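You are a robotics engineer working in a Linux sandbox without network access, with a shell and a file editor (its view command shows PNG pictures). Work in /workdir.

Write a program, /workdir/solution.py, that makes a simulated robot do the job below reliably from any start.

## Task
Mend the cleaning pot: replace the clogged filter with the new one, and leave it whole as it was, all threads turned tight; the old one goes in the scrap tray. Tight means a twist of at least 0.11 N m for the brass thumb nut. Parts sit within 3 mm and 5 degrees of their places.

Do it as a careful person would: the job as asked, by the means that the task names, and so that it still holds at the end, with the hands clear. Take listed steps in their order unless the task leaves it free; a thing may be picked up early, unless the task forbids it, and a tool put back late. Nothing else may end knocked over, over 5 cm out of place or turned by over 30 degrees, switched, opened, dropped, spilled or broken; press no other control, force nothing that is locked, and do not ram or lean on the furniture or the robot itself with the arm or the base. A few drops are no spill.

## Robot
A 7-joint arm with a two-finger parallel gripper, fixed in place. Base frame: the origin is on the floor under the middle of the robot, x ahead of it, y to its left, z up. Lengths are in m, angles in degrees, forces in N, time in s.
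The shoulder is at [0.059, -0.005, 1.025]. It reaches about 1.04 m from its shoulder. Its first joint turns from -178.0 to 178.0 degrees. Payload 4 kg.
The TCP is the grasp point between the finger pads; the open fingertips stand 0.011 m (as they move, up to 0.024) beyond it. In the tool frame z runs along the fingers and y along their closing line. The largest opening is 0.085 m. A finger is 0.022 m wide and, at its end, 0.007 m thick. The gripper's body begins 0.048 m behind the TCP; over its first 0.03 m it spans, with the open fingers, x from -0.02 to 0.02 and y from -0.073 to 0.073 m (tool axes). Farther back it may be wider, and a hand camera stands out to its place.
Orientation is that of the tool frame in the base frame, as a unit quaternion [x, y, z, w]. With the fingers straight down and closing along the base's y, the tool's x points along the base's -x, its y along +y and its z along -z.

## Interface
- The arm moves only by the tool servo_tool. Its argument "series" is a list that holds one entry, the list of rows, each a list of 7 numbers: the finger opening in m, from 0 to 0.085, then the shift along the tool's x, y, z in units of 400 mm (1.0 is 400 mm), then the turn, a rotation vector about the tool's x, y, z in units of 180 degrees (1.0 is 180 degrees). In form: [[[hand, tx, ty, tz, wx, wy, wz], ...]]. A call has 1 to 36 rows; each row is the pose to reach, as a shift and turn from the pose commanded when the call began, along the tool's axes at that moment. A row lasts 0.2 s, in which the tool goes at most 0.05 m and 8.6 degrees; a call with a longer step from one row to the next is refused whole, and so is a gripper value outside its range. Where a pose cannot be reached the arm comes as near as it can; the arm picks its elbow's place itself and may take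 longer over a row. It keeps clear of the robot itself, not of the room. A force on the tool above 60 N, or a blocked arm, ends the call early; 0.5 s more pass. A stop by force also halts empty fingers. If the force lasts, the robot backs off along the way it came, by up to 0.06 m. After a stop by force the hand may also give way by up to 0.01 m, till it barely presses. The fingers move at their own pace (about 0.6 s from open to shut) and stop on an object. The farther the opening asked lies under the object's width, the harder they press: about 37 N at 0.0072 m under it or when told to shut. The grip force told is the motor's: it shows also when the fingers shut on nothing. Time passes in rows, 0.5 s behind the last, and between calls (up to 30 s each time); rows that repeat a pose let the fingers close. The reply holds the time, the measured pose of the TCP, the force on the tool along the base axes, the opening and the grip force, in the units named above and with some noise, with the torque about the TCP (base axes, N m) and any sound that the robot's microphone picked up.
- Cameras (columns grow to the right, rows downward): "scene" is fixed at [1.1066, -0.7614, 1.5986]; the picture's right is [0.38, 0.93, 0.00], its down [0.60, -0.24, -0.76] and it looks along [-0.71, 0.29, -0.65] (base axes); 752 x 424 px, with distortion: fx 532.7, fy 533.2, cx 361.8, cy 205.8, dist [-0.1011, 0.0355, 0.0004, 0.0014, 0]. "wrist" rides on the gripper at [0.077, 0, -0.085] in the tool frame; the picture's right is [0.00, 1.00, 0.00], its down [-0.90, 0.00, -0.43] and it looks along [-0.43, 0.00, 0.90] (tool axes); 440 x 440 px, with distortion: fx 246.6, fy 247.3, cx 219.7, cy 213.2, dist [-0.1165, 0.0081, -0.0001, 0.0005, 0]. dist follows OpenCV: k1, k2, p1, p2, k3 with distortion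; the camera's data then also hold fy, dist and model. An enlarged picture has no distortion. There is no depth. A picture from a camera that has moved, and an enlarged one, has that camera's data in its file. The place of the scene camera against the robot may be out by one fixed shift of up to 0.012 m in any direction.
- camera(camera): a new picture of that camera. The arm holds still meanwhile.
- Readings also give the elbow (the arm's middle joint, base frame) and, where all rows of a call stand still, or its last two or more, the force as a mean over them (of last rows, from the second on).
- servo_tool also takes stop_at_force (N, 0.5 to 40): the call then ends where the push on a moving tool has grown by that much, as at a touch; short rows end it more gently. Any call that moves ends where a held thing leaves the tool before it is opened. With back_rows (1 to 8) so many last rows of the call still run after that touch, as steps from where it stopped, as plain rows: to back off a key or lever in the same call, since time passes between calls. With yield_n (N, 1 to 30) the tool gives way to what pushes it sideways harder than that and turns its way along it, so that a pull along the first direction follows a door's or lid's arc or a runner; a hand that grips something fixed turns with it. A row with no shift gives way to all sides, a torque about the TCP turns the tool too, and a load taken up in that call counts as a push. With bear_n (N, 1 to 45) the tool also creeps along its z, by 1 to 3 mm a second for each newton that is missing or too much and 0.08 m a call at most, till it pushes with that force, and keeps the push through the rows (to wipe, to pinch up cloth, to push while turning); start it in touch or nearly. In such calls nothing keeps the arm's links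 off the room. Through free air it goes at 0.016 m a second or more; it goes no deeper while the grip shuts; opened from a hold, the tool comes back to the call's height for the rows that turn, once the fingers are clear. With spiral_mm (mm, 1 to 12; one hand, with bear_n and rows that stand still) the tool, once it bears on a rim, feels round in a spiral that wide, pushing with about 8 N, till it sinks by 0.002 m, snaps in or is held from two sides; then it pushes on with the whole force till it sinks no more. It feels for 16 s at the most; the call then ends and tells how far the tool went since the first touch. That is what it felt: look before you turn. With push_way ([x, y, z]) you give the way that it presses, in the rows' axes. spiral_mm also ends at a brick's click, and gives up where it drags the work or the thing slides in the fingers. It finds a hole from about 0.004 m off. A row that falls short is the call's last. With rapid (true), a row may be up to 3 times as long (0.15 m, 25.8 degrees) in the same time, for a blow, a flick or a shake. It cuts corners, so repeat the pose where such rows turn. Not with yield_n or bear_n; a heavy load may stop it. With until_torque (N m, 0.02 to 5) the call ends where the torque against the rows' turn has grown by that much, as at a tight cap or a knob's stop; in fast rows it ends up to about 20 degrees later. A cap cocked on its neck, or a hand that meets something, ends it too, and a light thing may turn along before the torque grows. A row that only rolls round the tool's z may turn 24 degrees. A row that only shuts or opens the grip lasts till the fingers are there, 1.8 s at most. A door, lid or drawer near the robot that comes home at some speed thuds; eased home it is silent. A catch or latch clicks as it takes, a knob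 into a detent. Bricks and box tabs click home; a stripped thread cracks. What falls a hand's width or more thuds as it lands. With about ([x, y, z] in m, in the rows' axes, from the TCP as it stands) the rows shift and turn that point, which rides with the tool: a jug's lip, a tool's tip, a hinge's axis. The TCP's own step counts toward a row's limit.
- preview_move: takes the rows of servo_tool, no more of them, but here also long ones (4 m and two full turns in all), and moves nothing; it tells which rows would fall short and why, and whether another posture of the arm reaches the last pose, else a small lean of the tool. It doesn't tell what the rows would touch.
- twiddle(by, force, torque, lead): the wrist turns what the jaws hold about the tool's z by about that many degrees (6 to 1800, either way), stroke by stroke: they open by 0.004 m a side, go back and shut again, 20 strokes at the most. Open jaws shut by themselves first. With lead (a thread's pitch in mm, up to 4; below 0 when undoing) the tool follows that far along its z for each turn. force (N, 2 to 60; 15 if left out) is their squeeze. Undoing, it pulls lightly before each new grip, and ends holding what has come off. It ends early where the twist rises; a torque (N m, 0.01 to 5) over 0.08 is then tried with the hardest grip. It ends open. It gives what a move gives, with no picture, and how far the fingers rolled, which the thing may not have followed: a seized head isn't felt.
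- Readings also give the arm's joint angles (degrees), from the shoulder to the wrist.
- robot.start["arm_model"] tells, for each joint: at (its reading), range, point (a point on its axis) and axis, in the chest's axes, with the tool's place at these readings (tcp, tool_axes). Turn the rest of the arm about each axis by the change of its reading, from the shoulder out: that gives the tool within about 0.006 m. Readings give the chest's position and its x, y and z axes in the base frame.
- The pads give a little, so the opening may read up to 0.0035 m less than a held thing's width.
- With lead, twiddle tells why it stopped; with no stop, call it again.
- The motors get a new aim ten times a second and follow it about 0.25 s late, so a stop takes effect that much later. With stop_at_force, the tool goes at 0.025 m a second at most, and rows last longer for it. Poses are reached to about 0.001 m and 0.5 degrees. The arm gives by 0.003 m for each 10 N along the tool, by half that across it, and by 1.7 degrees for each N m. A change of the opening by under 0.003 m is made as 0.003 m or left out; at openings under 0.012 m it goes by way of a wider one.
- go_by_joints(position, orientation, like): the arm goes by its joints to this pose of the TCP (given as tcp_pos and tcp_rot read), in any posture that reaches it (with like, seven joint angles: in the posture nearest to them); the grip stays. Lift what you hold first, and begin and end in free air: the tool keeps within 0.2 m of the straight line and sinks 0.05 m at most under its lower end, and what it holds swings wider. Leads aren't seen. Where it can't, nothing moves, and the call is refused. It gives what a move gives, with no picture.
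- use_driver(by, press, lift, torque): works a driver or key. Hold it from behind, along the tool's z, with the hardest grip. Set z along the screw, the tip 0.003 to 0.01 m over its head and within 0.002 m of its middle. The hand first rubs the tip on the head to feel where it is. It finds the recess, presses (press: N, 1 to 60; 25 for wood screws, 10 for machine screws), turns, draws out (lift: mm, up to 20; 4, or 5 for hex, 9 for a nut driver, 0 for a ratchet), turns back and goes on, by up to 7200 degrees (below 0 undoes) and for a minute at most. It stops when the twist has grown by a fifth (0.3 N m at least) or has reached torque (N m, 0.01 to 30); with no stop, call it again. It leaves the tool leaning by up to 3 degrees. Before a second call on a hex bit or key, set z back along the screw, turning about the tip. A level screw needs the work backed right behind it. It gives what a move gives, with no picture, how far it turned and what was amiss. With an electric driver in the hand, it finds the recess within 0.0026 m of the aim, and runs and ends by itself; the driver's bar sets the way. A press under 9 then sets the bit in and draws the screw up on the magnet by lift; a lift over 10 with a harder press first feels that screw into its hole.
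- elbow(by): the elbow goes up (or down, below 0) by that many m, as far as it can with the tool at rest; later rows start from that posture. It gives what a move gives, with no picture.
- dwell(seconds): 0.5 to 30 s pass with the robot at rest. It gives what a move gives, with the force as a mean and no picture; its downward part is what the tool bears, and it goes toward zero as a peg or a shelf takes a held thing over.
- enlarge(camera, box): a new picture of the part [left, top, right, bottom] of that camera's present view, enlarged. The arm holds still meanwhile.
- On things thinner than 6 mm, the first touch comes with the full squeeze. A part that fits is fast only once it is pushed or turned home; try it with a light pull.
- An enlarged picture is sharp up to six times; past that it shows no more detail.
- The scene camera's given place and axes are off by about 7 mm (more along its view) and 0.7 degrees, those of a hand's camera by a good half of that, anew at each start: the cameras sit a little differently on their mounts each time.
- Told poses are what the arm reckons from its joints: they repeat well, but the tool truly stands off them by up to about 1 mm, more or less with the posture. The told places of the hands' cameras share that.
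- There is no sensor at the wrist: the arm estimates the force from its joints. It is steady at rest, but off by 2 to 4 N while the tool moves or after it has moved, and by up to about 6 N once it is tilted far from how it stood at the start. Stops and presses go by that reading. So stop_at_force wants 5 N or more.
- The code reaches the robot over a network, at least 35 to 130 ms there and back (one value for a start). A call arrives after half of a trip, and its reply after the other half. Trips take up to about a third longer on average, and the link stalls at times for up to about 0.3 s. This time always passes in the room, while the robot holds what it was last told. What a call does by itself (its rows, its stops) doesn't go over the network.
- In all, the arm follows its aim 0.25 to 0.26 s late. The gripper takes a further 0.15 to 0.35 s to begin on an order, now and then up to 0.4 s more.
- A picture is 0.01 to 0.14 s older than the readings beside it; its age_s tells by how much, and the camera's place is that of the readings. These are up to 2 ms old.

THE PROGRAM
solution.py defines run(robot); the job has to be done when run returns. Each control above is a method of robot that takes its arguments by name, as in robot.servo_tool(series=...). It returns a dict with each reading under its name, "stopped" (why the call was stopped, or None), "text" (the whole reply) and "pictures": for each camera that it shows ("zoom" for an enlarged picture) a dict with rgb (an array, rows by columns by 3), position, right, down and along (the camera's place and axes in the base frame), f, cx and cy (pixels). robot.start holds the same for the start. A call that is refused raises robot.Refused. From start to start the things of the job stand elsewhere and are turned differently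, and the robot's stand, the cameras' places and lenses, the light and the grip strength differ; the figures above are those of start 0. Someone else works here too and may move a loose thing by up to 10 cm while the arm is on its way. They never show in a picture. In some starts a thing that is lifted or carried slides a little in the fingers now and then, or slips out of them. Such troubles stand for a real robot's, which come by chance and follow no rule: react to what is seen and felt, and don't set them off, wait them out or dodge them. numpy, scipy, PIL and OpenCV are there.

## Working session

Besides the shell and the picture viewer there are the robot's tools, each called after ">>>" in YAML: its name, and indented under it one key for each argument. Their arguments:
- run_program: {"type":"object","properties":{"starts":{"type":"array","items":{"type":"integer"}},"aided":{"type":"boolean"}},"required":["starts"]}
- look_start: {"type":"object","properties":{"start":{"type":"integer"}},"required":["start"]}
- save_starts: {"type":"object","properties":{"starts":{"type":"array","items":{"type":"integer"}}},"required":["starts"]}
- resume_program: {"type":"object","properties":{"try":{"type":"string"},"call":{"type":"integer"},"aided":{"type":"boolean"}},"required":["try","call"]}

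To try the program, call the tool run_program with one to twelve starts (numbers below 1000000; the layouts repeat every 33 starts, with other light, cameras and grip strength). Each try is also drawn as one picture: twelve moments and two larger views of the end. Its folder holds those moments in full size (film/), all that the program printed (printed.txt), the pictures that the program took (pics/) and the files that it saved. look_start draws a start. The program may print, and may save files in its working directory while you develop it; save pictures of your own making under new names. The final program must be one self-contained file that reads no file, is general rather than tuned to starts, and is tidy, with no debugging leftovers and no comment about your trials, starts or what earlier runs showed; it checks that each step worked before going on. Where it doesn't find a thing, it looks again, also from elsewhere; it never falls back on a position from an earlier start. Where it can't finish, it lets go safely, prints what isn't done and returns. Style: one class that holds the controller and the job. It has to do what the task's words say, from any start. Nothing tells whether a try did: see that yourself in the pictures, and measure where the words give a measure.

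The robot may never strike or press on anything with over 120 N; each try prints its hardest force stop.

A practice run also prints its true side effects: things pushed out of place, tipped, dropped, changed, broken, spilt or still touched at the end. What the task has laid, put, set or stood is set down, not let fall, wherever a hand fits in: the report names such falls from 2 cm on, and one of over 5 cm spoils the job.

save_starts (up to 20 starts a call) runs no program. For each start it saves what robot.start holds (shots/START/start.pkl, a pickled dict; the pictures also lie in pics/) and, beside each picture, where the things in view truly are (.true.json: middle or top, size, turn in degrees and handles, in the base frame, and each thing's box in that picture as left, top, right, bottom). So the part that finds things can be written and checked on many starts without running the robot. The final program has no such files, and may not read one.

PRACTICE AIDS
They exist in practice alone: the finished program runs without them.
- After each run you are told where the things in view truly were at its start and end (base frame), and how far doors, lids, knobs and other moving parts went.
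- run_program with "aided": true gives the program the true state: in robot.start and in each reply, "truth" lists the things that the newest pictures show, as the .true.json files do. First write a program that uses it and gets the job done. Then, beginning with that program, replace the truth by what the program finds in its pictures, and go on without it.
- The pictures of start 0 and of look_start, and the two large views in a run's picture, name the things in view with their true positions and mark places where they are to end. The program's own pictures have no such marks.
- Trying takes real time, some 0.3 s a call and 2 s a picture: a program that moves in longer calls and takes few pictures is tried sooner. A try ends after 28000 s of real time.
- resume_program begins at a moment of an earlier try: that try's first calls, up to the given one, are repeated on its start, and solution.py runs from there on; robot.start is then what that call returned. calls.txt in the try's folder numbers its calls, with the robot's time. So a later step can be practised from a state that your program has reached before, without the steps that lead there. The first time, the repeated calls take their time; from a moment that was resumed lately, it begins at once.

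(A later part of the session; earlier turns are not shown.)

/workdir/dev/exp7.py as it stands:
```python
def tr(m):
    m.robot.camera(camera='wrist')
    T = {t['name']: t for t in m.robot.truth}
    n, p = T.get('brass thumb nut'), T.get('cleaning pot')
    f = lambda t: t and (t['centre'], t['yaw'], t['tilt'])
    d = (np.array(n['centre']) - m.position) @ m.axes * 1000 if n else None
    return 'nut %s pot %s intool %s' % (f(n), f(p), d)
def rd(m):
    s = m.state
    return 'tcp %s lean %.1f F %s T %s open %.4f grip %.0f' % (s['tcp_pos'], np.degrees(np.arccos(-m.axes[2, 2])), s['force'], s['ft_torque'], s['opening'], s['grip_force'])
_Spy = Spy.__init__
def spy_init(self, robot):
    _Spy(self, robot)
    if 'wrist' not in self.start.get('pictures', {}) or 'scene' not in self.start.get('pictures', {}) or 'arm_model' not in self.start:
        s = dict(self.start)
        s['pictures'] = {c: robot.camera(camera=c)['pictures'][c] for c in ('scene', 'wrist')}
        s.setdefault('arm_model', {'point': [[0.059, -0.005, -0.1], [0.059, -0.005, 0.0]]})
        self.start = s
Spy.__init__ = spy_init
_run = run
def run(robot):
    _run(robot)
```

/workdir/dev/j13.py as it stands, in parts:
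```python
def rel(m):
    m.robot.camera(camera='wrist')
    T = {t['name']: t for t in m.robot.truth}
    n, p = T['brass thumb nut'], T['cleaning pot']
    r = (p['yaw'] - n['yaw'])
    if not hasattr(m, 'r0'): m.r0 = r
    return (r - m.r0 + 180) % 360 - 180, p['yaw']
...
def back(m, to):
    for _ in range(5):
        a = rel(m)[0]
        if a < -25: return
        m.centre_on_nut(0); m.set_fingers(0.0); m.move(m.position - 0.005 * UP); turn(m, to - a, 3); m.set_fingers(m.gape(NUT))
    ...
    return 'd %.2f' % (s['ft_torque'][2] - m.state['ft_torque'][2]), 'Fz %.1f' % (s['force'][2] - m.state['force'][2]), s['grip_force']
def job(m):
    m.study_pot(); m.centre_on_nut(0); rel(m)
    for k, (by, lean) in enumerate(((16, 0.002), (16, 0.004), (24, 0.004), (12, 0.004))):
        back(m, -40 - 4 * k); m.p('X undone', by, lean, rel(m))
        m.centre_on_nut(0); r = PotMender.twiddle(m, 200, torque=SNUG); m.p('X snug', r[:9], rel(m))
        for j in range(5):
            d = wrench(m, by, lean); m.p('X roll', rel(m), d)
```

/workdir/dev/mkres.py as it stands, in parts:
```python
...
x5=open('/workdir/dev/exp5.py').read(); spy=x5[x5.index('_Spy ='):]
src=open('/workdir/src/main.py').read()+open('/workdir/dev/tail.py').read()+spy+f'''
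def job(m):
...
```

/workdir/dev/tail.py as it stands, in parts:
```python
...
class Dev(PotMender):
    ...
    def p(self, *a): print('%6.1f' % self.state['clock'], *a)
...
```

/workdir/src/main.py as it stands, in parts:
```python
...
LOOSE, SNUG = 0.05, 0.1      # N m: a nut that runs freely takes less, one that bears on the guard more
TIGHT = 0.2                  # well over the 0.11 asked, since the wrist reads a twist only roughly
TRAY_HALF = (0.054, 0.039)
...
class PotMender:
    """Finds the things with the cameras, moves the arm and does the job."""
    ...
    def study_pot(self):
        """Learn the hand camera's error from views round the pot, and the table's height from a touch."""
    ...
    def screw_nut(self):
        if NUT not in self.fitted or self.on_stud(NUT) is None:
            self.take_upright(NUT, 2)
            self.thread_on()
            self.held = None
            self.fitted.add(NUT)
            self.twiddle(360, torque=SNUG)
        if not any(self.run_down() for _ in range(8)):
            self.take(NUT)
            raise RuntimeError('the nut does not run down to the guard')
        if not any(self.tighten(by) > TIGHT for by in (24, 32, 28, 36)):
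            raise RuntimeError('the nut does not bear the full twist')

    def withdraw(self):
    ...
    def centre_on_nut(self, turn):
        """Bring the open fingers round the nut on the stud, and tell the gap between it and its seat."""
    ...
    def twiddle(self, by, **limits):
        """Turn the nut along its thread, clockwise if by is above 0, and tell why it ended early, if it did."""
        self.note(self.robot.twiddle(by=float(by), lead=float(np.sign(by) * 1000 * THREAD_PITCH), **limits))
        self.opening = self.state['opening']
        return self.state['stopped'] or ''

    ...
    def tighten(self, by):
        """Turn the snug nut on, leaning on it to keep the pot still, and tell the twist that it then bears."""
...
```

```bash
cd /workdir && for s in 63 68 72 51 52 54 56 58 60 64 66 70; do echo == $s; grep " X " runs/045_start$s/log.txt | sed "s/^ *[0-9.]* X //; s/[(),']//g; s/\.0 / /g; s/\.0$//" | awk '/^undone/{printf "\n%s | ", $0; next} {sub(/^roll /,""); printf "%s | ", $0}'; echo; done
```

```text
== 63

undone -39 167 | 28 166 d 0.44 | END 28 166 | 
undone -35 166 | 20 166 d 0.15 | 31 162 d 0.43 | END 31 162 | 
undone -49 162 | 20 162 d 0.14 | 30 161 d 0.39 | END 30 161 | 
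== 68

undone -41 -175 | 13 -175 d 0.14 | 19 -176 d 0.16 | 22 -176 d -0.11 | 22 -177 d 0.19 | 22 -178 d 0.17 | 22 -179 d -0.01 | 23 -178 d 0.06 | 23 -179 d 0.13 | 23 -179 d 0.11 | 24 -179 d 0.07 | 24 -179 d 0.02 | 24 -180 d 0.08 | 24 -174 d 0.01 | 25 -174 d 0.11 | 25 -174 d 0.06 | 25 -174 d 0.18 | 25 -175 d 0.05 | 26 -175 d -0.02 | 26 -175 d 0.20 | 26 -175 d 0.19 | 26 -176 d 0.25 | END 26 -176 | 
undone -47 -176 | 17 -176 d 0.10 | 20 -176 d 0.31 | END 20 -176 | 
undone -53 -176 | 13 -176 d 0.10 | 19 -176 d 0.22 | END 19 -176 | 
== 72

undone -43 180 | 21 180 d 0.16 | 22 180 d 0.18 | 22 180 d 0.21 | END 22 180 | 
undone -46 180 | 16 180 d 0.08 | 22 180 d 0.29 | END 22 180 | 
undone -51 180 | 16 180 d 0.45 | END 16 180 | 
== 51

undone -40 166 | 14 166 d 0.16 | 19 166 d 0.30 | END 19 166 | 
undone -45 166 | 13 165 d 0.16 | 19 165 d 0.21 | END 19 165 | 
undone -53 165 | 13 165 d 0.12 | 19 165 d 0.12 | 20 165 d 0.15 | 22 165 d 0.15 | 20 163 d 0.27 | END 20 163 | 
== 52

undone -38 -173 | 24 -173 d 0.40 | END 24 -173 | 
undone -36 -173 | 24 -173 d 0.41 | END 24 -173 | 
undone -43 -173 | 25 -173 d 0.30 | END 25 -173 | 
== 54

undone -40 175 | 23 174 d 0.26 | END 23 174 | 
undone -29 174 | 28 174 d 0.38 | END 28 174 | 
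undone -40 174 | 27 172 d 0.35 | END 27 172 | 
== 56

undone -40 144 | 21 143 d 0.18 | 29 140 d 0.25 | END 29 140 | 
undone -32 140 | 26 140 d 0.36 | END 26 140 | 
undone -36 140 | 24 140 d 0.35 | END 24 140 | 
== 58

undone -40 -146 | 21 -146 d 0.26 | END 21 -146 | 
undone -45 -146 | 17 -146 d 0.21 | END 17 -146 | 
undone -49 -146 | 17 -146 d 0.22 | END 17 -146 | 
== 60

undone -36 168 | 25 168 d 0.32 | END 25 168 | 
undone -34 168 | 24 168 d 0.23 | END 24 168 | 
undone -41 168 | 25 168 d 0.33 | END 25 168 | 
== 64

undone -40 -157 | 22 -157 d 0.23 | END 22 -157 | 
undone -47 -157 | 21 -157 d 0.02 | 28 -158 d 0.23 | END 28 -158 | 
undone -35 -157 | 24 -158 d 0.22 | END 24 -158 | 
== 66

undone -39 -129 | 20 -129 d 0.09 | 31 -134 d 0.33 | END 31 -134 | 
undone -37 -134 | 26 -137 d 0.37 | END 26 -137 | 
undone -44 -137 | 25 -137 d 0.36 | END 25 -137 | 
== 70

undone -39 165 | 28 163 d 0.32 | END 28 163 | 
undone -33 163 | 27 160 d 0.35 | END 27 160 | 
undone -42 161 | 27 159 d 0.32 | END 27 159 | 
```

```bash
cd /workdir && python3 - <<'EOF'
s=open('src/main.py').read()
s=s.replace("""        if not any(self.tighten(by) > TIGHT for by in (24, 32, 28, 36)):
            raise RuntimeError('the nut does not bear the full twist')
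""","""        twist = 0.0
        for by in (24, 32, 28, 36):
            if twist < AMPLE:
                twist = max(twist, self.tighten(by))
        if twist < TIGHT:
            raise RuntimeError('the nut does not bear the full twist')
""")
s=s.replace("TIGHT = 0.2                  # well over the 0.11 asked, since the wrist reads a twist only roughly","TIGHT, AMPLE = 0.15, 0.22    # the least and the aim: over the 0.11 asked, as the wrist reads a twist only roughly")
open('src/main.py','w').write(s)
EOF
cp src/main.py solution.py && python3 -m pyflakes solution.py; awk 'length>120' solution.py; sed -n 630,1100p src/main.py
```

```text
            self.fitted.add(part)
            return seen
        self.fitted.discard(part)
        self.places[part] = self.pot
        return None

    def find_tray(self):
        def confirm(place):
            self.look_from(place + (CRUISE + 0.02) * UP - 0.07 * self.frame(place)[:, 0])
            cells = self.grid(place, 0.15)
            score, turns = self.tray_score(self.look(place, 0.11), cells)
            for index in self.peaks(score * (np.linalg.norm(cells - place[:2], axis=-1) < 0.045), 0.55, 1, 0.05):
                self.tray_turn = turns[index]
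                return self.on_table(cells[index])
            return None

        def spots(picture):
            cells = self.grid(self.pot, 0.5)
            score = self.tray_score(picture, cells)[0] * self.blur(self.bare(picture, cells), 0.075, 0.1) ** 0.5
            return [self.on_table(cells[index]) for index in self.peaks(score * self.in_range(cells), 0.45, 2, 0.06)]

        known = [] if self.tray is None else [self.tray]
        self.tray = self.search('scrap tray', confirm, known, self.survey([*known, self.pot][0], spots))

    def find(self, part):
        """See how the part lies, on the stud or anywhere else."""
        def confirm(place):
            away = (place - self.pot) * [1, 1, 0]
            outward = self.frame(place)[:, 0]
            away = away / np.linalg.norm(away) if 0.02 < np.linalg.norm(away) < 0.12 else outward
            self.look_from(self.on_table(place + 0.06 * away - self.eye['position'][0] * outward) + CRUISE * UP)
            seen = self.recognise(self.look(place + part.radius * UP, 0.06), part, place, 0.038)
            if seen is not None:
                self.places[part] = self.surface(self.middle(part, seen), place)
            return seen

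        def spots(picture):
            sightings = [self.recognise(self.look(place, 0.045, picture['camera']), part, place, 0.02)
                         for place in self.part_spots(picture, part, near)]
            return [self.on_table(self.middle(part, seen)) for seen in sightings if seen is not None]

        def ledges():
            self.find_tray()
            yield self.tray + TRAY_FLOOR * UP
            self.find_pot()
            yield from (self.pot + level * UP for level in (LID.high + 0.002, GUARD.seat + 0.012, NUT.seat))

        known = [self.places[part]] if part in self.places else []
        near = [*known, self.pot][0]
        if part in self.fitted or (known and np.linalg.norm((near - self.pot)[:2]) < 0.045):
            seen = self.on_stud(part)
            if seen is not None:
                return seen
        return self.search(part.name, confirm, known, self.survey(near, spots), ledges())

    def on_table(self, point):
        return np.array([*point[:2], self.table])

    def surface(self, point, level):
        """The point put on what a part there rests on: that level on the pot, else the tray's floor or the table."""
        if level[2] > self.table + LID.high / 2:
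            return np.array([*point[:2], level[2]])
        return self.on_table(point) + TRAY_FLOOR * UP * self.in_tray(point)

    def in_tray(self, point):
        return self.tray is not None and np.all(np.abs((point - self.tray) @ self.tray_axes()) < TRAY_HALF)

    def in_range(self, cells):
        out = np.linalg.norm(cells - self.shoulder[:2], axis=-1)
        return (out > 0.25) & (out < 1.02)

    # ------------------------------------------------------------------ rough places from wide pictures

    @staticmethod
    def grid(centre, half, cell=CELL):
        ticks = np.arange(-round(half / cell), round(half / cell) + 1) * cell
        return np.stack(np.meshgrid(centre[0] + ticks, centre[1] + ticks), -1)

    def plan(self, picture, image, cells, height):
        """The image as a map of the plane at that height over the table, and where the picture covers it."""
        pixels = self.project(picture, np.dstack([cells, np.full(cells.shape[:2], self.table + height)]))
        return self.sample(image, pixels), ((pixels >= 0) & (pixels < image.shape[::-1])).all(-1)

    def blur(self, values, inner, outer):
        """The mean of a map over a ring round each cell."""
        radius = np.linalg.norm(self.grid([0, 0], outer + CELL), axis=-1)
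        ring = ((radius >= inner) & (radius <= outer)).astype(np.float32)
        return np.maximum(cv2.filter2D(values.astype(np.float32), -1, ring / ring.sum()), values.min())

    @staticmethod
    def slopes(values):
        smooth = cv2.GaussianBlur(values, (0, 0), 1.0)
        return np.dstack([cv2.Sobel(smooth, -1, 1, 0), cv2.Sobel(smooth, -1, 0, 1)]) / 8

    def directions(self, values, full):
        """A map's slopes, cut to length 1 where they are steeper than full."""
        slopes = self.slopes(values)
        return slopes / np.maximum(np.linalg.norm(slopes, axis=-1, keepdims=True), full)

    @staticmethod
    def peaks(score, least, count, apart):
        score, found, span = score.copy(), [], round(apart / CELL)
        while len(found) < count and score.max() > least:
            row, column = np.unravel_index(score.argmax(), score.shape)
            found.append((row, column))
            score[max(row - span, 0):row + span + 1, max(column - span, 0):column + span + 1] = least
        return found

    def unhidden(self, picture, things=()):
        """1 where the picture shows neither the hand nor any of the things, each given by points round it."""
        mask = np.ones(picture['rgb'].shape[:2], np.float32)
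        if picture['camera'] == 'wrist':
            hand = self.hand(self.state['opening'] + 0.004)
            hand = hand[(hand[:, 2] > -0.07) & (np.abs(hand[:, 0]) < 0.021)]
            pieces = [hand[hand[:, 1] > 0.001], hand[hand[:, 1] < -0.001], hand[hand[:, 2] < -0.04]]
            if self.held:
                pieces.append(self.post(np.array([0, 0, -0.005]), 0.022, 0.045))
            things = [*things, *(self.position + piece @ self.axes.T for piece in pieces)]
        for points in things:
            hull = cv2.convexHull(np.clip(self.project(picture, points), -2000, 2000).astype(np.int32))
            cv2.fillConvexPoly(mask, hull, 0)
        return cv2.erode(mask, np.ones((7, 7)))

    @staticmethod
    def post(foot, radius, height):
        angles = np.radians(np.arange(0, 360, 20))
        return foot + np.array([(radius * np.cos(a), radius * np.sin(a), z) for a in angles for z in (0, height)])

    def bare(self, picture, cells):
        """Where the picture shows bare table: the smooth, light stretch round the map's middle."""
        dark, covered = self.plan(picture, self.tone(picture, 'dark'), cells, 0.0)
        smooth = covered & (np.linalg.norm(self.slopes(dark), axis=-1) < 0.25)
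        middle = np.linalg.norm(cells - cells.mean((0, 1)), axis=-1) < 0.2
        if not (smooth & middle).any():
            return smooth & middle
        smooth &= dark < np.percentile(dark[smooth & middle], 25) + 5.5
        labels = cv2.connectedComponents(smooth.astype(np.uint8), connectivity=4)[1]
        return labels == np.bincount(labels[smooth & middle]).argmax()

    def pot_spots(self, picture):
        """Dark round lids over a round foot, with the guard's blue above them while that is on."""
        eye, axes = self.camera_pose(picture)
        first = self.pot is None
        cells = self.grid(eye + axes[:, 2] * (self.table - eye[2]) / axes[2, 2] if first else self.pot,
                          0.6 if first else 0.25)
        score = 0
        for radius, height in ((0.047, 0.006), (LID.radius, LID.high)):
            dark, covered = self.plan(picture, self.tone(picture, 'dark'), cells, height)
            offsets = self.grid([0, 0], radius + 2 * CELL)
            distance = np.linalg.norm(offsets, axis=-1, keepdims=True)
            ring = np.maximum(1 - np.abs(distance - radius) / CELL, 0)
            inward = (-offsets / np.maximum(distance, CELL) * ring / ring.sum()).astype(np.float32)
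            rising = self.directions(dark, 0.5)
            score = score + sum(cv2.filter2D(rising[..., k], -1, inward[..., k]) for k in (0, 1))
        score *= np.clip((self.blur(dark, 0.024, 0.036) - self.blur(dark, 0.06, 0.09)) / 4, 0, 1)
        if GUARD in self.fitted:
            blue = self.plan(picture, self.tone(picture, 'blue'), cells, GUARD.seat + 0.012)[0]
            score *= np.clip(self.blur(blue, 0.0, 0.018) - self.blur(blue, 0.05, 0.07), 0, 1)
        score *= covered & self.in_range(cells)
        return [self.on_table(cells[index]) for index in self.peaks(score, 0.6, 2, 0.04)]

    def tray_score(self, picture, cells):
        """How well the tray's rim fits round each cell, and at what turn."""
        dark, covered = self.plan(picture, self.tone(picture, 'dark'), cells, 0.017)
        x, y = np.moveaxis(self.directions(dark, 0.33), -1, 0)
        offsets, scores, turns = self.grid([0, 0], 0.08), [], np.arange(0, 180, 5)
        for turn in np.radians(turns):
            cos, sin = np.cos(turn), np.sin(turn)
            along, across = np.abs(offsets @ [cos, sin]), np.abs(offsets @ [-sin, cos])
            ends = np.exp(-((along - TRAY_HALF[0]) / CELL) ** 2) * (across < TRAY_HALF[1] - 0.007)
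            sides = np.exp(-((across - TRAY_HALF[1]) / CELL) ** 2) * (along < TRAY_HALF[0] - 0.007)
            lengthwise = (x * x - y * y) * np.cos(2 * turn) + 2 * x * y * np.sin(2 * turn)
            rim = (ends / ends.sum() - sides / sides.sum()) / 2
            scores.append(cv2.filter2D(lengthwise.astype(np.float32), -1, rim))
        return np.max(scores, 0) * covered, turns[np.argmax(scores, 0)]

    def part_spots(self, picture, part, near):
        """Small things of the part's tone on the table, the likeliest first."""
        cells = self.grid(near, 0.5)
        things = [self.post(self.pot, 0.052, 0.09), self.post(self.pot + 0.09 * UP, 0.03, 0.045),
                  np.vstack([self.tray_rim(), self.tray_rim() + TRAY_RIM * UP])]
        things += [self.post(place, 0.016, 0.03) for other, place in self.places.items()
                   if other is not part and other not in self.fitted]
        clear, covered = self.plan(picture, self.unhidden(picture, things), cells, 0.012)
        tone = part.outline[0].tone
        values = self.plan(picture, self.tone(picture, 'dark' if tone == 'any' else tone), cells, 0.012)[0]
        bare = self.bare(picture, cells)
        if tone == 'any':
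            values = np.linalg.norm(self.directions(values, 0.6), axis=-1)
        elif bare.any():
            values = np.clip((values - np.median(values[bare])) / 5, 0, 1)
        values = values * clear * covered
        score = self.blur(values, 0.0, 0.014) - self.blur(values, 0.026, 0.04)
        score *= np.clip(2 * self.blur(bare, 0.026, 0.05), 0, 1) * self.in_range(cells)
        score *= 1 - np.linalg.norm(cells - near[:2], axis=-1)
        return [self.on_table(cells[index]) for index in self.peaks(score, 0.1, 3, 0.03)]

    # ------------------------------------------------------------------ exact places from close pictures

    @staticmethod
    def stack(parts):
        """The edges of the pot's lid, and of the guard and nut if they are among the parts on it."""
        return (LID, *(edge._replace(low=edge.low + part.seat, high=edge.high + part.seat)
                       for part in (GUARD, NUT) if part in parts for edge in part.face))

    def recognise(self, picture, part, spot, reach):
        """How the part lies within reach of the spot, or None if it isn't there."""
        if picture is None:
            return None
        seen = self.best_pose(picture, part, spot, reach)
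        if seen.quality > 0.3:
            seen = self.best_pose(picture, part, self.surface(self.middle(part, seen), spot), 0.01)
        if seen.quality < 0.52 or (part in (NEW, OLD) and self.filter_kind(seen) is not part):
            return None
        if seen.axis[2] > 0.99 and part is not OLD:
            return self.fit(picture, part.face, seen.base, reach=0.003)
        return seen

    def best_pose(self, picture, part, spot, reach):
        """The best match among the ways to rest there: upright, upside down, lying or leaning on something."""
        fits = []
        for tilt, count, tried in ((0, 1, 1), (180, 1, 1), (90, 24, 6), (30, 16, 2), (55, 12, 2)):
            leaning = tilt % 90 > 0
            axes = Rotation.from_euler('yz', [(tilt, 360 * k / count) for k in range(count)], degrees=True).apply(UP)
            guesses = [(*self.sweep(picture, part.outline, self.resting_base(part, spot, axis), axis, reach), axis)
                       for axis in axes]
            for _, base, axis in sorted(guesses, key=lambda guess: -guess[0])[:tried]:
                seen = self.fit(picture, part.outline, base, axis, 0.003, 0.004 * leaning, (15 * leaning,) * 2 + (10,))
                fits.append((seen.evidence - 20 * leaning, seen))
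        return max(fits, key=lambda fit: fit[0])[1]

    def filter_kind(self, seen):
        """Which filter the sighted one is, by the colour of its wall and top against the table's; else None."""
        first = np.cross(seen.axis, [0.6, 0.48, 0.64])
        out = Rotation.from_rotvec(np.outer(np.arange(0, 360, 10), seen.axis), degrees=True).apply(
            first / np.linalg.norm(first))
        rings = [(1.0, share, out) for share in (0.35, 0.55, 0.7, 0.9)] + [(0.6, 1.0, seen.axis + 0 * out)]
        points = np.vstack([wide * NEW.radius * out + high * NEW.height * seen.axis for wide, high, _ in rings])
        facing = np.vstack([normals for _, _, normals in rings]) @ (self.camera_pose(seen.picture)[0] - seen.base)
        pixels = self.project(seen.picture, seen.base + points[facing > 0.6 * facing.max()])
        rgb = seen.picture['rgb']
        red, green, blue = np.median(self.sample(rgb, pixels[None])[0], 0) / np.percentile(rgb, 75, axis=(0, 1))
        warmth = (red - blue) / (red + blue + 0.1)
        if not -0.1 < warmth < 0.3:
            return None
        return NEW if warmth < 0.08 and (red + green + blue) / 3 > 0.4 else OLD

    @staticmethod
    def middle(part, seen):
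        return seen.base + seen.axis * part.height / 2

    def contour(self, picture, shape, base, axis):
        """Tones, points (from the base) and outward picture normals of the shape's visible edges."""
        view = self.camera_pose(picture)[0] - base
        rise = view @ axis
        distance = np.linalg.norm(view - rise * axis)
        ahead = (view - rise * axis) / distance
        aside = np.cross(axis, ahead)
        circle = np.radians(np.arange(-177.5, 180, 5.0))
        rows = []
        for tone, radius, low, high, side in shape:
            graze = np.arccos(min(radius / distance, 1.0))
            near = np.abs(circle) < graze
            if low == high and radius < shape[0].radius - 0.001 and abs(rise - high) < 0.2 * distance:
                continue
            if low == high:
                arcs = [(circle[{'near': np.abs(circle) < np.pi / 2, 'far': ~near, 'all': near | True}[side]], high)]
            else:
                arcs = [(circle[near != (rise > high)], high), (circle[near != (rise < low)], low)]
                flank = np.arange(low + 0.001, high, 0.0015) if distance > 2 * radius else []
                rows += [(tone, radius, angle, height, height, 1) for angle in (-graze, graze) for height in flank]
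            rows += [(tone, radius, angle, height, (low + high) / 2, 0) for angles, height in arcs for angle in angles]
        tones, radii, angles, heights, middles, straight = map(np.array, zip(*rows))
        out = np.outer(np.cos(angles), ahead) + np.outer(np.sin(angles), aside)
        along = np.where(straight[:, None], axis, np.cross(axis, out))
        points = radii[:, None] * out + np.outer(heights, axis)
        sight = (view - points) / np.linalg.norm(view - points, axis=1, keepdims=True)
        probes = points[:, None] + sight[:, None] * np.arange(0.001, 0.04, 0.0015)[:, None]
        level = probes @ axis
        off_axis = np.linalg.norm(probes - level[..., None] * axis, axis=-1)
        visible = np.ones(len(points), bool)
        for edge in shape:
            visible &= ~((off_axis < edge.radius - 0.0005) & (level > edge.low + 0.0005)
                         & (level < edge.high - 0.0005)).any(1)
        pixels = self.project(picture, base + points)
        normals = (self.project(picture, base + points + 1e-4 * along) - pixels)[:, ::-1] * [1, -1]
        normals /= np.linalg.norm(normals, axis=1, keepdims=True) + 1e-12
        outward = np.sum(normals * (pixels - self.project(picture, base + np.outer(middles, axis))), 1)
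        return tones[visible], points[visible], (normals * np.sign(outward)[:, None])[visible]

    def steps(self, picture, tones, pixels, across):
        """How far each point's tone falls from pixels - across to pixels + across."""
        fall = np.zeros(pixels.shape[:2])
        for name in set(tones):
            rows, image = tones == name, self.tone(picture, name)
            step = (self.sample(image, pixels[rows] - across[rows, None])
                    - self.sample(image, pixels[rows] + across[rows, None]))
            fall[rows] = np.abs(step) if name == 'any' else step
        return fall

    def sweep(self, picture, shape, base, axis, reach, lift=0.0):
        """The best match of the shape within reach of base, as (score, base)."""
        tones, points, normals = self.contour(picture, shape, base, axis)
        cell = max(0.0008, reach / 18)
        level = self.grid([0, 0], reach, cell).reshape(-1, 2) @ np.eye(2, 3)
        rises = np.arange(-lift, lift, cell) if lift > 2 * reach else [0.0]
        shifts = np.vstack([level + rise * UP for rise in rises])
        pixels = self.project(picture, base + points[:, None] + shifts)
        across = normals * max(1.0, 0.7 * cell * self.scale(picture, base + points.mean(0)))
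        fall = self.steps(picture, tones, pixels, across)
        skew = np.abs(self.steps(picture, tones, pixels, across[:, ::-1] * [1, -1]))
        score = np.mean(fall / (np.abs(fall) + 2 * skew + 1), axis=0)
        return score.max(), base + shifts[score.argmax()]

    def fit(self, picture, shape, guess, axis=UP, reach=0.012, lift=0.0, sway=(0, 0, 0)):
        """Lay the shape on the picture's edges; reach, lift (m) and sway (degrees) say how unsure the guess is."""
        if picture is None:
            raise RuntimeError('the place to be looked at is out of view')
        base = self.sweep(picture, shape, guess, axis, reach, lift)[1]
        spread = np.array([reach, reach, lift, *np.radians(sway)])
        total = np.r_[base - guess, 0, 0, 0] / np.maximum(spread, 1e-9)
        for window in (0.002, 0.002, 0.0015, 0.001, 0.0008, 0.0006, 0.0006):
            tones, points, normals = self.contour(picture, shape, base, axis)
            scale = self.scale(picture, base + points.mean(0))
            pixels = self.project(picture, base + points)
            offsets = np.linspace(-1.5, 1.5, 41) * window * scale
            fall = self.steps(picture, tones, pixels[:, None] + normals[:, None] * offsets[:, None], normals * 1.5)
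            crest = (fall[:, 1:-1] >= fall[:, :-2]) & (fall[:, 1:-1] > fall[:, 2:])
            rank = crest * np.sqrt(np.maximum(fall[:, 1:-1], 0)) * np.exp(-(offsets[1:-1] / window / scale) ** 2)
            best = rank.argmax(1) + 1
            found = (rank.max(1) > 0) & (fall[np.arange(len(best)), best] > 0.7)
            miss = offsets[best] / scale
            weight = found / (1 + (2.5 * miss / window) ** 2) / 0.0005 ** 2
            moves = [unit + 0 * points for unit in np.eye(3)] + [np.cross(unit, points) for unit in np.eye(3)]
            slope = np.column_stack([np.sum((self.project(picture, base + points + 1e-4 * move) - pixels) * normals, 1)
                                     for move in moves]) / (1e-4 * scale) * spread
            change = np.linalg.solve(slope.T * weight @ slope + np.eye(6), slope.T @ (weight * miss) - total)
            total += change
            base = base + (change * spread)[:3]
            axis = Rotation.from_rotvec((change * spread)[3:]).apply(axis)
        edges = pixels + normals * offsets[best, None]
        skew = np.abs(self.steps(picture, tones, edges[:, None], normals[:, ::-1] * [1.5, -1.5]))[:, 0]
        good = found & (np.abs(miss) < 0.0005) & ((tones != 'any') | (fall[np.arange(len(best)), best] > 2 * skew))
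        return Sighting(base, axis, good.mean(), np.sum(good - 0.45), picture, points[good], edges[good], normals[good])

    def learn_mount(self, views):
        """Find the hand camera's mount error and the pot's place from views of the unmoved pot."""
        def misfit(values):
            base = self.on_table(values[6:])
            misses = [np.sum((self.project(seen.picture, base + seen.points, values[:6]) - seen.pixels)
                             * seen.normals, 1) / self.scale(seen.picture, base + 0.11 * UP) for seen in views]
            return np.concatenate([np.concatenate(misses) / 0.001, values[:3] / 0.005, values[3:6] / 0.006])

        result = least_squares(misfit, np.r_[self.mount, self.pot[:2]], x_scale=0.001)
        if np.sqrt(np.mean(result.fun ** 2)) > 0.4:
            raise RuntimeError('the views of the pot do not agree')
        self.mount, self.pot = result.x[:6], self.on_table(result.x[6:])

    # ------------------------------------------------------------------ cameras

    def snap(self, camera):
        return dict(self.robot.camera(camera=camera)['pictures'][camera], camera=camera)

    def look(self, point, half, camera='wrist'):
        """An enlarged picture of what lies within half of the point, or None if that is out of view."""
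        lens = self.lenses[camera]
        if camera == 'wrist':
            self.note(self.robot.dwell(seconds=0.5))
            lens = dict(lens, **{key: self.axes @ value for key, value in self.eye.items()})
            lens['position'] = lens['position'] + self.position
        middle, size = self.project(lens, point), np.array(lens['rgb'].shape[1::-1])
        if np.any(middle < 0) or np.any(middle > size):
            return None
        span = np.minimum(2 * half * self.scale(lens, point) * size / size[1], size)
        corner = np.clip(middle - span / 2, 0, size - span)
        box = [int(value) for value in (*corner, *(corner + span))]
        return dict(self.robot.enlarge(camera=camera, box=box)['pictures']['zoom'], camera=camera)

    def camera_pose(self, picture, mount=None):
        """The camera's place and axes, with the learnt error of the hand camera's mount taken out."""
        axes = np.column_stack([picture['right'], picture['down'], picture['along']])
        if picture['camera'] == 'scene':
            return np.array(picture['position']), axes
        mount = self.mount if mount is None else mount
        return picture['position'] + axes @ mount[:3], axes @ Rotation.from_rotvec(mount[3:]).as_matrix()

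    def project(self, picture, points, mount=None):
        eye, axes = self.camera_pose(picture, mount)
        rays = (points - eye) @ axes
        x, y = np.moveaxis(rays[..., :2] / np.maximum(rays[..., 2:], 1e-3), -1, 0)
        if 'dist' in picture:
            k1, k2, p1, p2, _ = picture['dist']
            r2 = np.minimum(x * x + y * y, 3.0)
            gain = 1 + k1 * r2 + k2 * r2 * r2
            x, y = (x * gain + 2 * p1 * x * y + p2 * (r2 + 2 * x * x),
                    y * gain + p1 * (r2 + 2 * y * y) + 2 * p2 * x * y)
        return np.stack([x * picture['f'] + picture['cx'], y * picture.get('fy', picture['f']) + picture['cy']], -1)

    def scale(self, picture, point):
        """Pixels to the metre at that point."""
        eye, axes = self.camera_pose(picture)
        return picture['f'] / ((point - eye) @ axes[:, 2])

    @staticmethod
    def tone(picture, name):
        """The picture as one channel in which a clear edge of that tone is a step of about 1."""
        if name not in picture:
            red, green, blue = cv2.split(cv2.GaussianBlur(picture['rgb'].astype(np.float32), (0, 0), 0.8))
            if name in ('brass', 'brown'):
                values = np.clip((red - blue) / (red + blue + 20), 0, 0.6)
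            elif name == 'blue':
                values = np.clip((blue - red) / (red + blue + 20), 0, 0.5)
            else:
                values = -np.log((red + green + blue) / 3 + 20)
            picture[name] = values / CLEAR_STEP[name]
        return picture[name]

    @staticmethod
    def sample(image, pixels):
        pixels = pixels.astype(np.float32)
        return cv2.remap(image, pixels[..., 0], pixels[..., 1], cv2.INTER_LINEAR, borderMode=cv2.BORDER_REPLICATE)

    # ------------------------------------------------------------------ the arm

    @property
    def position(self):
        return np.array(self.state['tcp_pos'])

    @property
    def axes(self):
        return Rotation.from_quat(self.state['tcp_rot']).as_matrix()

    def heading(self, position):
        return np.degrees(np.arctan2(position[1] - self.shoulder[1], position[0] - self.shoulder[0]))

    def frame(self, position, turn=0.0, pitch=0.0):
        """Tool axes with the fingers down; at turn 0 the hand camera is on the side away from the shoulder."""
        turned = Rotation.from_euler('yz', [-pitch, self.heading(position) + turn], degrees=True)
        return turned.as_matrix() * [1, -1, -1]

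    def attitude(self, position, axes):
        """The turn of these tool axes and the rotation vector of their lean, in degrees."""
        hinge = np.cross(-UP, axes[:, 2])
        lean = hinge / (np.linalg.norm(hinge) + 1e-12) * np.degrees(np.arccos(np.clip(-axes[2, 2], -1, 1)))
        side = Rotation.from_rotvec(-lean, degrees=True).apply(axes[:, 0])
        return (np.degrees(np.arctan2(side[1], side[0])) - self.heading(position) + 180) % 360 - 180, lean

    def reaches(self, position, axes):
        return np.linalg.norm(position - HAND_LENGTH * axes[..., 2] - self.shoulder, axis=-1) <= STRETCH

    def leaned_into_reach(self, position, axes):
        """The axes, with the fingers leaned outward as far as the arm needs to get there."""
        if self.reaches(position, axes):
            return axes
        hinge = self.frame(position)[:, 1]
        leaned = Rotation.from_rotvec(np.outer(np.arange(0, 90, 0.25), hinge), degrees=True).as_matrix() @ axes
        if not self.reaches(position, leaned).any():
            raise RuntimeError('a place is out of reach')
        return leaned[self.reaches(position, leaned).argmax()]

    def note(self, reply):
        """Keep the readings, and notice when the held part has gone."""
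        self.state = reply
        if self.held and ('left the tool' in (reply['stopped'] or '') or reply['opening'] < 0.008):
            part, self.held = self.held.part, None
            self.places[part] = self.on_table(self.position)
            self.state = self.robot.dwell(seconds=3)
            raise RuntimeError(f'the {part.name} slipped out of the fingers')

    def send(self, rows, **options):
        self.note(self.robot.servo_tool(series=[[[self.opening, *map(float, row)] for row in rows]], **options))
python3.13: No module named pyflakes
```

>>> run_program:
  starts: [75,76,77,78,79,80,81,82,83,84,85,86]

```text
start 75: the program ran to its end; ended at 677 s after 250 calls; force stops 0; side effects: none; picture: runs/046_start75/film.png
truly, at the start (base frame, m): cleaning pot middle [0.329, -0.62, 0.803], turned 120.0 degrees; new filter middle [0.454, -0.554, 0.753], turned -98.0 degrees; blue filter guard middle [0.327, -0.617, 0.843], turned 120.0 degrees; brass thumb nut middle [0.327, -0.617, 0.866], turned 120.0 degrees; clogged filter middle [0.327, -0.617, 0.841], turned 120.0 degrees; scrap tray top [0.162, -0.504, 0.744], turned 162.0 degrees; scrap tray middle [0.162, -0.504, 0.749], turned 162.0 degrees
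truly, at the end (base frame, m): cleaning pot middle [0.33, -0.619, 0.803], turned 120.0 degrees; new filter middle [0.328, -0.616, 0.841], turned -107.0 degrees; blue filter guard middle [0.328, -0.616, 0.843], turned 121.0 degrees; brass thumb nut middle [0.328, -0.616, 0.866], turned 105.0 degrees; clogged filter middle [0.163, -0.509, 0.757], turned 107.0 degrees; scrap tray top [0.162, -0.504, 0.744], turned 162.0 degrees; scrap tray middle [0.162, -0.504, 0.749], turned 162.0 degrees
The pot is mended and the clogged filter lies in the scrap tray.

start 76: the program ran to its end; ended at 671 s after 265 calls; force stops 0; side effects: none; picture: runs/046_start76/film.png
truly, at the start (base frame, m): cleaning pot middle [0.332, -0.445, 0.803], turned -177.0 degrees; new filter middle [0.354, -0.588, 0.753], turned -95.0 degrees; blue filter guard middle [0.329, -0.445, 0.843], turned -177.0 degrees; brass thumb nut middle [0.329, -0.445, 0.866], turned -177.0 degrees; clogged filter middle [0.329, -0.445, 0.841], turned -177.0 degrees; scrap tray top [0.063, -0.543, 0.744], turned -160.0 degrees; scrap tray middle [0.063, -0.543, 0.749], turned -160.0 degrees
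truly, at the end (base frame, m): cleaning pot middle [0.331, -0.445, 0.803], turned -176.0 degrees; new filter middle [0.327, -0.446, 0.841], turned -94.0 degrees; blue filter guard middle [0.327, -0.446, 0.843], turned -176.0 degrees; brass thumb nut middle [0.327, -0.446, 0.866], turned 146.0 degrees; clogged filter middle [0.067, -0.545, 0.757], turned 154.0 degrees; scrap tray top [0.063, -0.543, 0.744], turned -160.0 degrees; scrap tray middle [0.063, -0.543, 0.749], turned -160.0 degrees
The pot is mended and the clogged filter lies in the scrap tray.

start 77: the program ran to its end; ended at 704 s after 271 calls; force stops 0; side effects: none; picture: runs/046_start77/film.png
truly, at the start (base frame, m): cleaning pot middle [0.248, -0.598, 0.803], turned -107.0 degrees; new filter middle [0.369, -0.529, 0.753], turned -102.0 degrees; blue filter guard middle [0.247, -0.602, 0.843], turned -107.0 degrees; brass thumb nut middle [0.247, -0.602, 0.866], turned -107.0 degrees; scrap tray top [0.061, -0.537, 0.744], turned -161.0 degrees
truly, at the end (base frame, m): cleaning pot middle [0.246, -0.599, 0.803], turned -103.0 degrees; new filter middle [0.245, -0.602, 0.841], turned -111.0 degrees; blue filter guard middle [0.245, -0.603, 0.843], turned -103.0 degrees; brass thumb nut middle [0.246, -0.603, 0.866], turned 70.0 degrees; clogged filter middle [0.067, -0.539, 0.757], turned -123.0 degrees; scrap tray top [0.061, -0.537, 0.744], turned -161.0 degrees; scrap tray middle [0.061, -0.537, 0.749], turned -161.0 degrees
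The pot is mended and the clogged filter lies in the scrap tray.

start 78: the program ran to its end; ended at 669 s after 279 calls; force stops 0; side effects: none; picture: runs/046_start78/film.png
truly, at the start (base frame, m): cleaning pot middle [0.164, -0.42, 0.803], turned 119.0 degrees; new filter middle [0.335, -0.557, 0.753], turned -98.0 degrees; blue filter guard middle [0.163, -0.417, 0.843], turned 119.0 degrees; brass thumb nut middle [0.163, -0.417, 0.866], turned 119.0 degrees; scrap tray top [0.021, -0.493, 0.744], turned 178.0 degrees; scrap tray middle [0.021, -0.493, 0.749], turned 178.0 degrees
truly, at the end (base frame, m): cleaning pot middle [0.164, -0.421, 0.803], turned 119.0 degrees; new filter middle [0.162, -0.418, 0.841], turned -115.0 degrees; blue filter guard middle [0.162, -0.418, 0.843], turned 119.0 degrees; brass thumb nut middle [0.162, -0.418, 0.866], turned -83.0 degrees; clogged filter middle [0.015, -0.49, 0.757], turned 99.0 degrees; scrap tray top [0.021, -0.493, 0.744], turned 178.0 degrees; scrap tray middle [0.021, -0.493, 0.749], turned 178.0 degrees
Setback (fit the new filter): the new filter is no longer where it was
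The pot is mended and the clogged filter lies in the scrap tray.

start 79: the program ran to its end; ended at 657 s after 256 calls; force stops 0; side effects: none; picture: runs/046_start79/film.png
truly, at the start (base frame, m): cleaning pot middle [0.288, -0.536, 0.803], turned 168.0 degrees; new filter middle [0.382, -0.539, 0.753], turned -89.0 degrees; blue filter guard middle [0.285, -0.536, 0.843], turned 168.0 degrees; brass thumb nut middle [0.285, -0.536, 0.866], turned 168.0 degrees; scrap tray top [0.068, -0.503, 0.744], turned 178.0 degrees; scrap tray middle [0.068, -0.503, 0.749], turned 178.0 degrees
truly, at the end (base frame, m): cleaning pot middle [0.289, -0.536, 0.803], turned 167.0 degrees; new filter middle [0.286, -0.536, 0.841], turned -157.0 degrees; blue filter guard middle [0.286, -0.536, 0.843], turned 166.0 degrees; brass thumb nut middle [0.286, -0.535, 0.866], turned 137.0 degrees; clogged filter middle [0.073, -0.503, 0.757], turned 146.0 degrees; scrap tray top [0.068, -0.503, 0.744], turned 178.0 degrees; scrap tray middle [0.068, -0.503, 0.749], turned 178.0 degrees
The pot is mended and the clogged filter lies in the scrap tray.

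start 80: the program ran to its end; ended at 679 s after 261 calls; force stops 0; side effects: none; picture: runs/046_start80/film.png
truly, at the start (base frame, m): cleaning pot middle [0.299, -0.556, 0.803], turned -175.0 degrees; new filter middle [0.417, -0.568, 0.753], turned -59.0 degrees; blue filter guard middle [0.295, -0.556, 0.843], turned -175.0 degrees; brass thumb nut middle [0.295, -0.556, 0.866], turned -175.0 degrees; clogged filter middle [0.295, -0.556, 0.841], turned -175.0 degrees; scrap tray top [0.146, -0.551, 0.744], turned -149.0 degrees
truly, at the end (base frame, m): cleaning pot middle [0.298, -0.555, 0.803], turned -167.0 degrees; new filter middle [0.295, -0.556, 0.841], turned -83.0 degrees; blue filter guard middle [0.295, -0.555, 0.843], turned -167.0 degrees; brass thumb nut middle [0.295, -0.556, 0.866], turned 165.0 degrees; clogged filter middle [0.149, -0.547, 0.757], turned 179.0 degrees; scrap tray top [0.146, -0.551, 0.744], turned -149.0 degrees; scrap tray middle [0.146, -0.551, 0.749], turned -149.0 degrees
The pot is mended and the clogged filter lies in the scrap tray.

start 81: the program ran to its end; ended at 699 s after 264 calls; force stops 0; side effects: none; picture: runs/046_start81/film.png
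truly, at the start (base frame, m): cleaning pot middle [0.395, -0.494, 0.803], turned -109.0 degrees; new filter middle [0.385, -0.636, 0.753], turned -87.0 degrees; blue filter guard middle [0.394, -0.498, 0.843], turned -109.0 degrees; brass thumb nut middle [0.394, -0.498, 0.866], turned -109.0 degrees; clogged filter middle [0.394, -0.498, 0.841], turned -109.0 degrees; scrap tray top [0.085, -0.597, 0.744], turned -179.0 degrees
truly, at the end (base frame, m): cleaning pot middle [0.395, -0.495, 0.803], turned -99.0 degrees; new filter middle [0.394, -0.499, 0.841], turned -105.0 degrees; blue filter guard middle [0.394, -0.499, 0.843], turned -101.0 degrees; brass thumb nut middle [0.394, -0.499, 0.866], turned -123.0 degrees; clogged filter middle [0.078, -0.593, 0.757], turned -124.0 degrees; scrap tray top [0.085, -0.597, 0.744], turned -179.0 degrees; scrap tray middle [0.085, -0.597, 0.749], turned -179.0 degrees
Setback (fit the guard): the guard is no longer where it was
The pot is mended and the clogged filter lies in the scrap tray.

start 82: the program ran to its end; ended at 709 s after 286 calls; force stops 0; side effects: none; picture: runs/046_start82/film.png
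truly, at the start (base frame, m): cleaning pot middle [0.2, -0.495, 0.803], turned 172.0 degrees; new filter middle [0.378, -0.57, 0.753], turned -76.0 degrees; blue filter guard middle [0.197, -0.494, 0.843], turned 172.0 degrees; brass thumb nut middle [0.197, -0.494, 0.866], turned 172.0 degrees; clogged filter middle [0.197, -0.494, 0.841], turned 172.0 degrees; scrap tray top [0.069, -0.582, 0.744], turned 175.0 degrees
truly, at the end (base frame, m): cleaning pot middle [0.201, -0.494, 0.803], turned 172.0 degrees; new filter middle [0.197, -0.494, 0.841], turned -90.0 degrees; blue filter guard middle [0.197, -0.494, 0.843], turned 165.0 degrees; brass thumb nut middle [0.197, -0.494, 0.866], turned 9.0 degrees; clogged filter middle [0.061, -0.577, 0.757], turned 157.0 degrees; scrap tray top [0.069, -0.582, 0.744], turned 175.0 degrees; scrap tray middle [0.069, -0.582, 0.749], turned 175.0 degrees
Setback (fit the guard): the guard is no longer where it was
The pot is mended and the clogged filter lies in the scrap tray.

start 83: the program ran to its end; ended at 674 s after 267 calls; force stops 0; side effects: none; picture: runs/046_start83/film.png
truly, at the start (base frame, m): cleaning pot middle [0.312, -0.546, 0.803], turned 163.0 degrees; new filter middle [0.378, -0.646, 0.753], turned -101.0 degrees; blue filter guard middle [0.309, -0.545, 0.843], turned 163.0 degrees; brass thumb nut middle [0.309, -0.545, 0.866], turned 163.0 degrees; clogged filter middle [0.309, -0.545, 0.841], turned 163.0 degrees; scrap tray top [0.072, -0.656, 0.744], turned -155.0 degrees
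truly, at the end (base frame, m): cleaning pot middle [0.312, -0.546, 0.803], turned 162.0 degrees; new filter middle [0.309, -0.545, 0.841], turned -103.0 degrees; blue filter guard middle [0.309, -0.545, 0.843], turned 161.0 degrees; brass thumb nut middle [0.309, -0.545, 0.866], turned 136.0 degrees; clogged filter middle [0.073, -0.65, 0.757], turned 135.0 degrees; scrap tray top [0.072, -0.656, 0.744], turned -155.0 degrees; scrap tray middle [0.072, -0.656, 0.749], turned -155.0 degrees
The pot is mended and the clogged filter lies in the scrap tray.

start 84: the program ran to its end; ended at 695 s after 258 calls; force stops 0; side effects: none; picture: runs/046_start84/film.png
truly, at the start (base frame, m): cleaning pot middle [0.195, -0.684, 0.803], turned 166.0 degrees; new filter middle [0.375, -0.62, 0.753], turned -79.0 degrees; blue filter guard middle [0.192, -0.683, 0.843], turned 166.0 degrees; brass thumb nut middle [0.192, -0.683, 0.866], turned 166.0 degrees; scrap tray top [0.065, -0.638, 0.744], turned 180.0 degrees
truly, at the end (base frame, m): cleaning pot middle [0.196, -0.684, 0.803], turned 166.0 degrees; new filter middle [0.192, -0.683, 0.841], turned -95.0 degrees; blue filter guard middle [0.193, -0.683, 0.843], turned 166.0 degrees; brass thumb nut middle [0.192, -0.683, 0.866], turned 147.0 degrees; clogged filter middle [0.067, -0.637, 0.757], turned 148.0 degrees; scrap tray top [0.065, -0.638, 0.744], turned -180.0 degrees; scrap tray middle [0.065, -0.638, 0.749], turned -180.0 degrees
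The pot is mended and the clogged filter lies in the scrap tray.

start 85: the program ran to its end; ended at 653 s after 265 calls; force stops 0; side effects: none; picture: runs/046_start85/film.png
truly, at the start (base frame, m): cleaning pot middle [0.246, -0.547, 0.803], turned -173.0 degrees; new filter middle [0.44, -0.553, 0.753], turned -97.0 degrees; blue filter guard middle [0.242, -0.547, 0.843], turned -173.0 degrees; brass thumb nut middle [0.242, -0.547, 0.866], turned -173.0 degrees; clogged filter middle [0.242, -0.547, 0.841], turned -173.0 degrees; scrap tray top [0.111, -0.525, 0.744], turned -179.0 degrees; scrap tray middle [0.111, -0.525, 0.749], turned -179.0 degrees
truly, at the end (base frame, m): cleaning pot middle [0.246, -0.546, 0.803], turned -174.0 degrees; new filter middle [0.243, -0.546, 0.841], turned -108.0 degrees; blue filter guard middle [0.243, -0.546, 0.843], turned -176.0 degrees; brass thumb nut middle [0.243, -0.546, 0.866], turned -18.0 degrees; clogged filter middle [0.112, -0.531, 0.757], turned 168.0 degrees; scrap tray top [0.111, -0.525, 0.744], turned -179.0 degrees; scrap tray middle [0.111, -0.525, 0.749], turned -179.0 degrees
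The pot is mended and the clogged filter lies in the scrap tray.

start 86: the program ran to its end; ended at 699 s after 261 calls; force stops 0; side effects: none; picture: runs/046_start86/film.png
truly, at the start (base frame, m): cleaning pot middle [0.408, -0.58, 0.803], turned -173.0 degrees; new filter middle [0.375, -0.69, 0.753], turned -85.0 degrees; blue filter guard middle [0.405, -0.58, 0.843], turned -173.0 degrees; brass thumb nut middle [0.405, -0.58, 0.866], turned -173.0 degrees; clogged filter middle [0.405, -0.58, 0.841], turned -173.0 degrees; scrap tray top [0.085, -0.655, 0.744], turned 177.0 degrees
truly, at the end (base frame, m): cleaning pot middle [0.408, -0.579, 0.803], turned -173.0 degrees; new filter middle [0.405, -0.58, 0.841], turned -68.0 degrees; blue filter guard middle [0.405, -0.58, 0.843], turned -172.0 degrees; brass thumb nut middle [0.405, -0.58, 0.866], turned 174.0 degrees; clogged filter middle [0.077, -0.65, 0.757], turned 163.0 degrees; scrap tray top [0.085, -0.655, 0.744], turned 177.0 degrees; scrap tray middle [0.085, -0.655, 0.749], turned 177.0 degrees
The pot is mended and the clogged filter lies in the scrap tray.
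```

```bash
cd /workdir && python3 - <<'EOF'
s=open('dev/j13.py').read()
s=s[:s.index('def job')]+'''def job(m):
    m.study_pot(); m.centre_on_nut(0); m.p('X final', rel(m), m.r0 % 360)
    for k in range(3):
        back(m, -55 - 7 * k); m.p('X undone', rel(m))
        m.centre_on_nut(0); r = PotMender.twiddle(m, 200, torque=SNUG); m.p('X snug', r[:9], rel(m))
'''
s=s.replace('if a < -25: return','if a < -40: return')
open('dev/j16.py','w').write(s)
EOF
cat src/main.py dev/tail.py dev/exp7.py dev/j16.py > solution.py; tail -3 runs/046_start82/calls.txt;  tail -3 runs/046_start77/calls.txt; tail -2 runs/046_start86/calls.txt; tail -60 runs/046_start82/calls.txt | awk '{printf "%s ", $0}'
```

```text
284 706.8 s servo_tool
285 707.8 s servo_tool
286 709.2 s servo_tool
269 701.7 s servo_tool
270 702.6 s servo_tool
271 704.2 s servo_tool
260 697.3 s servo_tool
261 698.6 s servo_tool
227 493.2 s enlarge 228 494.1 s servo_tool 229 494.8 s servo_tool 230 495.6 s servo_tool 231 496.9 s servo_tool 232 498.5 s servo_tool 233 500.6 s servo_tool 234 501.5 s servo_tool 235 502.6 s dwell 236 502.6 s enlarge 237 503.9 s servo_tool 238 504.6 s servo_tool 239 505.4 s servo_tool 240 506.1 s servo_tool 241 507.9 s servo_tool 242 508.9 s dwell 243 508.9 s enlarge 244 531.6 s twiddle 245 532.7 s dwell 246 532.7 s enlarge 247 537.7 s servo_tool 248 538.9 s servo_tool 249 539.9 s dwell 250 540.0 s enlarge 251 540.8 s servo_tool 252 541.5 s servo_tool 253 542.3 s servo_tool 254 543.0 s servo_tool 255 592.2 s twiddle 256 593.3 s dwell 257 593.4 s enlarge 258 598.4 s servo_tool 259 599.5 s servo_tool 260 600.5 s dwell 261 600.6 s enlarge 262 650.1 s twiddle 263 651.2 s dwell 264 651.2 s enlarge 265 656.2 s servo_tool 266 657.4 s servo_tool 267 658.4 s dwell 268 658.5 s enlarge 269 659.5 s servo_tool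 270 690.0 s twiddle 271 691.0 s dwell 272 691.1 s enlarge 273 695.2 s servo_tool 274 696.2 s dwell 275 696.3 s enlarge 276 697.1 s servo_tool 277 698.0 s servo_tool 278 698.9 s servo_tool 279 699.9 s dwell 280 700.0 s enlarge 281 701.4 s servo_tool 282 702.1 s servo_tool 283 705.1 s servo_tool 284 706.8 s servo_tool 285 707.8 s servo_tool 286 709.2 s servo_tool 
```

>>> resume_program:
  try: "046_start82"
  call: 285
  aided: true

```text
start 82: the program ran to its end; ended at 843 s after 97 calls; force stops 0; side effects: none; picture: runs/047_start82/film.png
truly, at the start (base frame, m): cleaning pot middle [0.2, -0.495, 0.803], turned 172.0 degrees; new filter middle [0.378, -0.57, 0.753], turned -76.0 degrees; blue filter guard middle [0.197, -0.494, 0.843], turned 172.0 degrees; brass thumb nut middle [0.197, -0.494, 0.866], turned 172.0 degrees; clogged filter middle [0.197, -0.494, 0.841], turned 172.0 degrees; scrap tray top [0.069, -0.582, 0.744], turned 175.0 degrees
truly, at the end (base frame, m): cleaning pot middle [0.201, -0.495, 0.803], turned 172.0 degrees; new filter middle [0.198, -0.494, 0.841], turned -90.0 degrees; blue filter guard middle [0.198, -0.494, 0.843], turned 165.0 degrees; brass thumb nut middle [0.197, -0.494, 0.866], turned 20.0 degrees; clogged filter middle [0.061, -0.577, 0.757], turned 157.0 degrees; scrap tray top [0.069, -0.582, 0.744], turned 175.0 degrees; scrap tray middle [0.069, -0.582, 0.749], turned 175.0 degrees
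```

>>> resume_program:
  try: "046_start77"
  call: 270
  aided: true

```text
start 77: the program ran to its end; ended at 837 s after 94 calls; force stops 0; side effects: none; picture: runs/048_start77/film.png
truly, at the start (base frame, m): cleaning pot middle [0.248, -0.598, 0.803], turned -107.0 degrees; new filter middle [0.369, -0.529, 0.753], turned -102.0 degrees; blue filter guard middle [0.247, -0.602, 0.843], turned -107.0 degrees; brass thumb nut middle [0.247, -0.602, 0.866], turned -107.0 degrees; scrap tray top [0.061, -0.537, 0.744], turned -161.0 degrees
truly, at the end (base frame, m): cleaning pot middle [0.246, -0.599, 0.803], turned -102.0 degrees; new filter middle [0.245, -0.603, 0.841], turned -111.0 degrees; blue filter guard middle [0.245, -0.603, 0.843], turned -103.0 degrees; brass thumb nut middle [0.246, -0.603, 0.866], turned 85.0 degrees; clogged filter middle [0.067, -0.539, 0.757], turned -123.0 degrees; scrap tray top [0.061, -0.537, 0.744], turned -161.0 degrees; scrap tray middle [0.061, -0.537, 0.749], turned -161.0 degrees
```

```bash
cd /workdir && cp src/main.py solution.py; grep " X " runs/047_start82/log.txt runs/048_start77/log.txt | cut -c1-200
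```

```text
runs/047_start82/log.txt: 749.2 X final (0.0, 172.0) 163.0
runs/047_start82/log.txt: 758.7 X undone (-46.0, 172.0)
runs/047_start82/log.txt: 778.6 X snug the twist (-16.0, 172.0)
runs/047_start82/log.txt: 789.6 X undone (-62.0, 172.0)
runs/047_start82/log.txt: 809.1 X snug the twist (-15.0, 172.0)
runs/047_start82/log.txt: 822.2 X undone (-69.0, 172.0)
runs/047_start82/log.txt: 843.0 X snug the twist (-11.0, 172.0)
runs/048_start77/log.txt: 745.0 X final (0.0, -103.0) 187.0
runs/048_start77/log.txt: 754.3 X undone (-47.0, -103.0)
runs/048_start77/log.txt: 773.9 X snug the twist (-17.0, -103.0)
runs/048_start77/log.txt: 786.0 X undone (-63.0, -103.0)
runs/048_start77/log.txt: 805.0 X snug the twist (-16.0, -103.0)
runs/048_start77/log.txt: 817.3 X undone (-68.0, -102.0)
runs/048_start77/log.txt: 837.0 X snug the twist (-14.0, -102.0)
```

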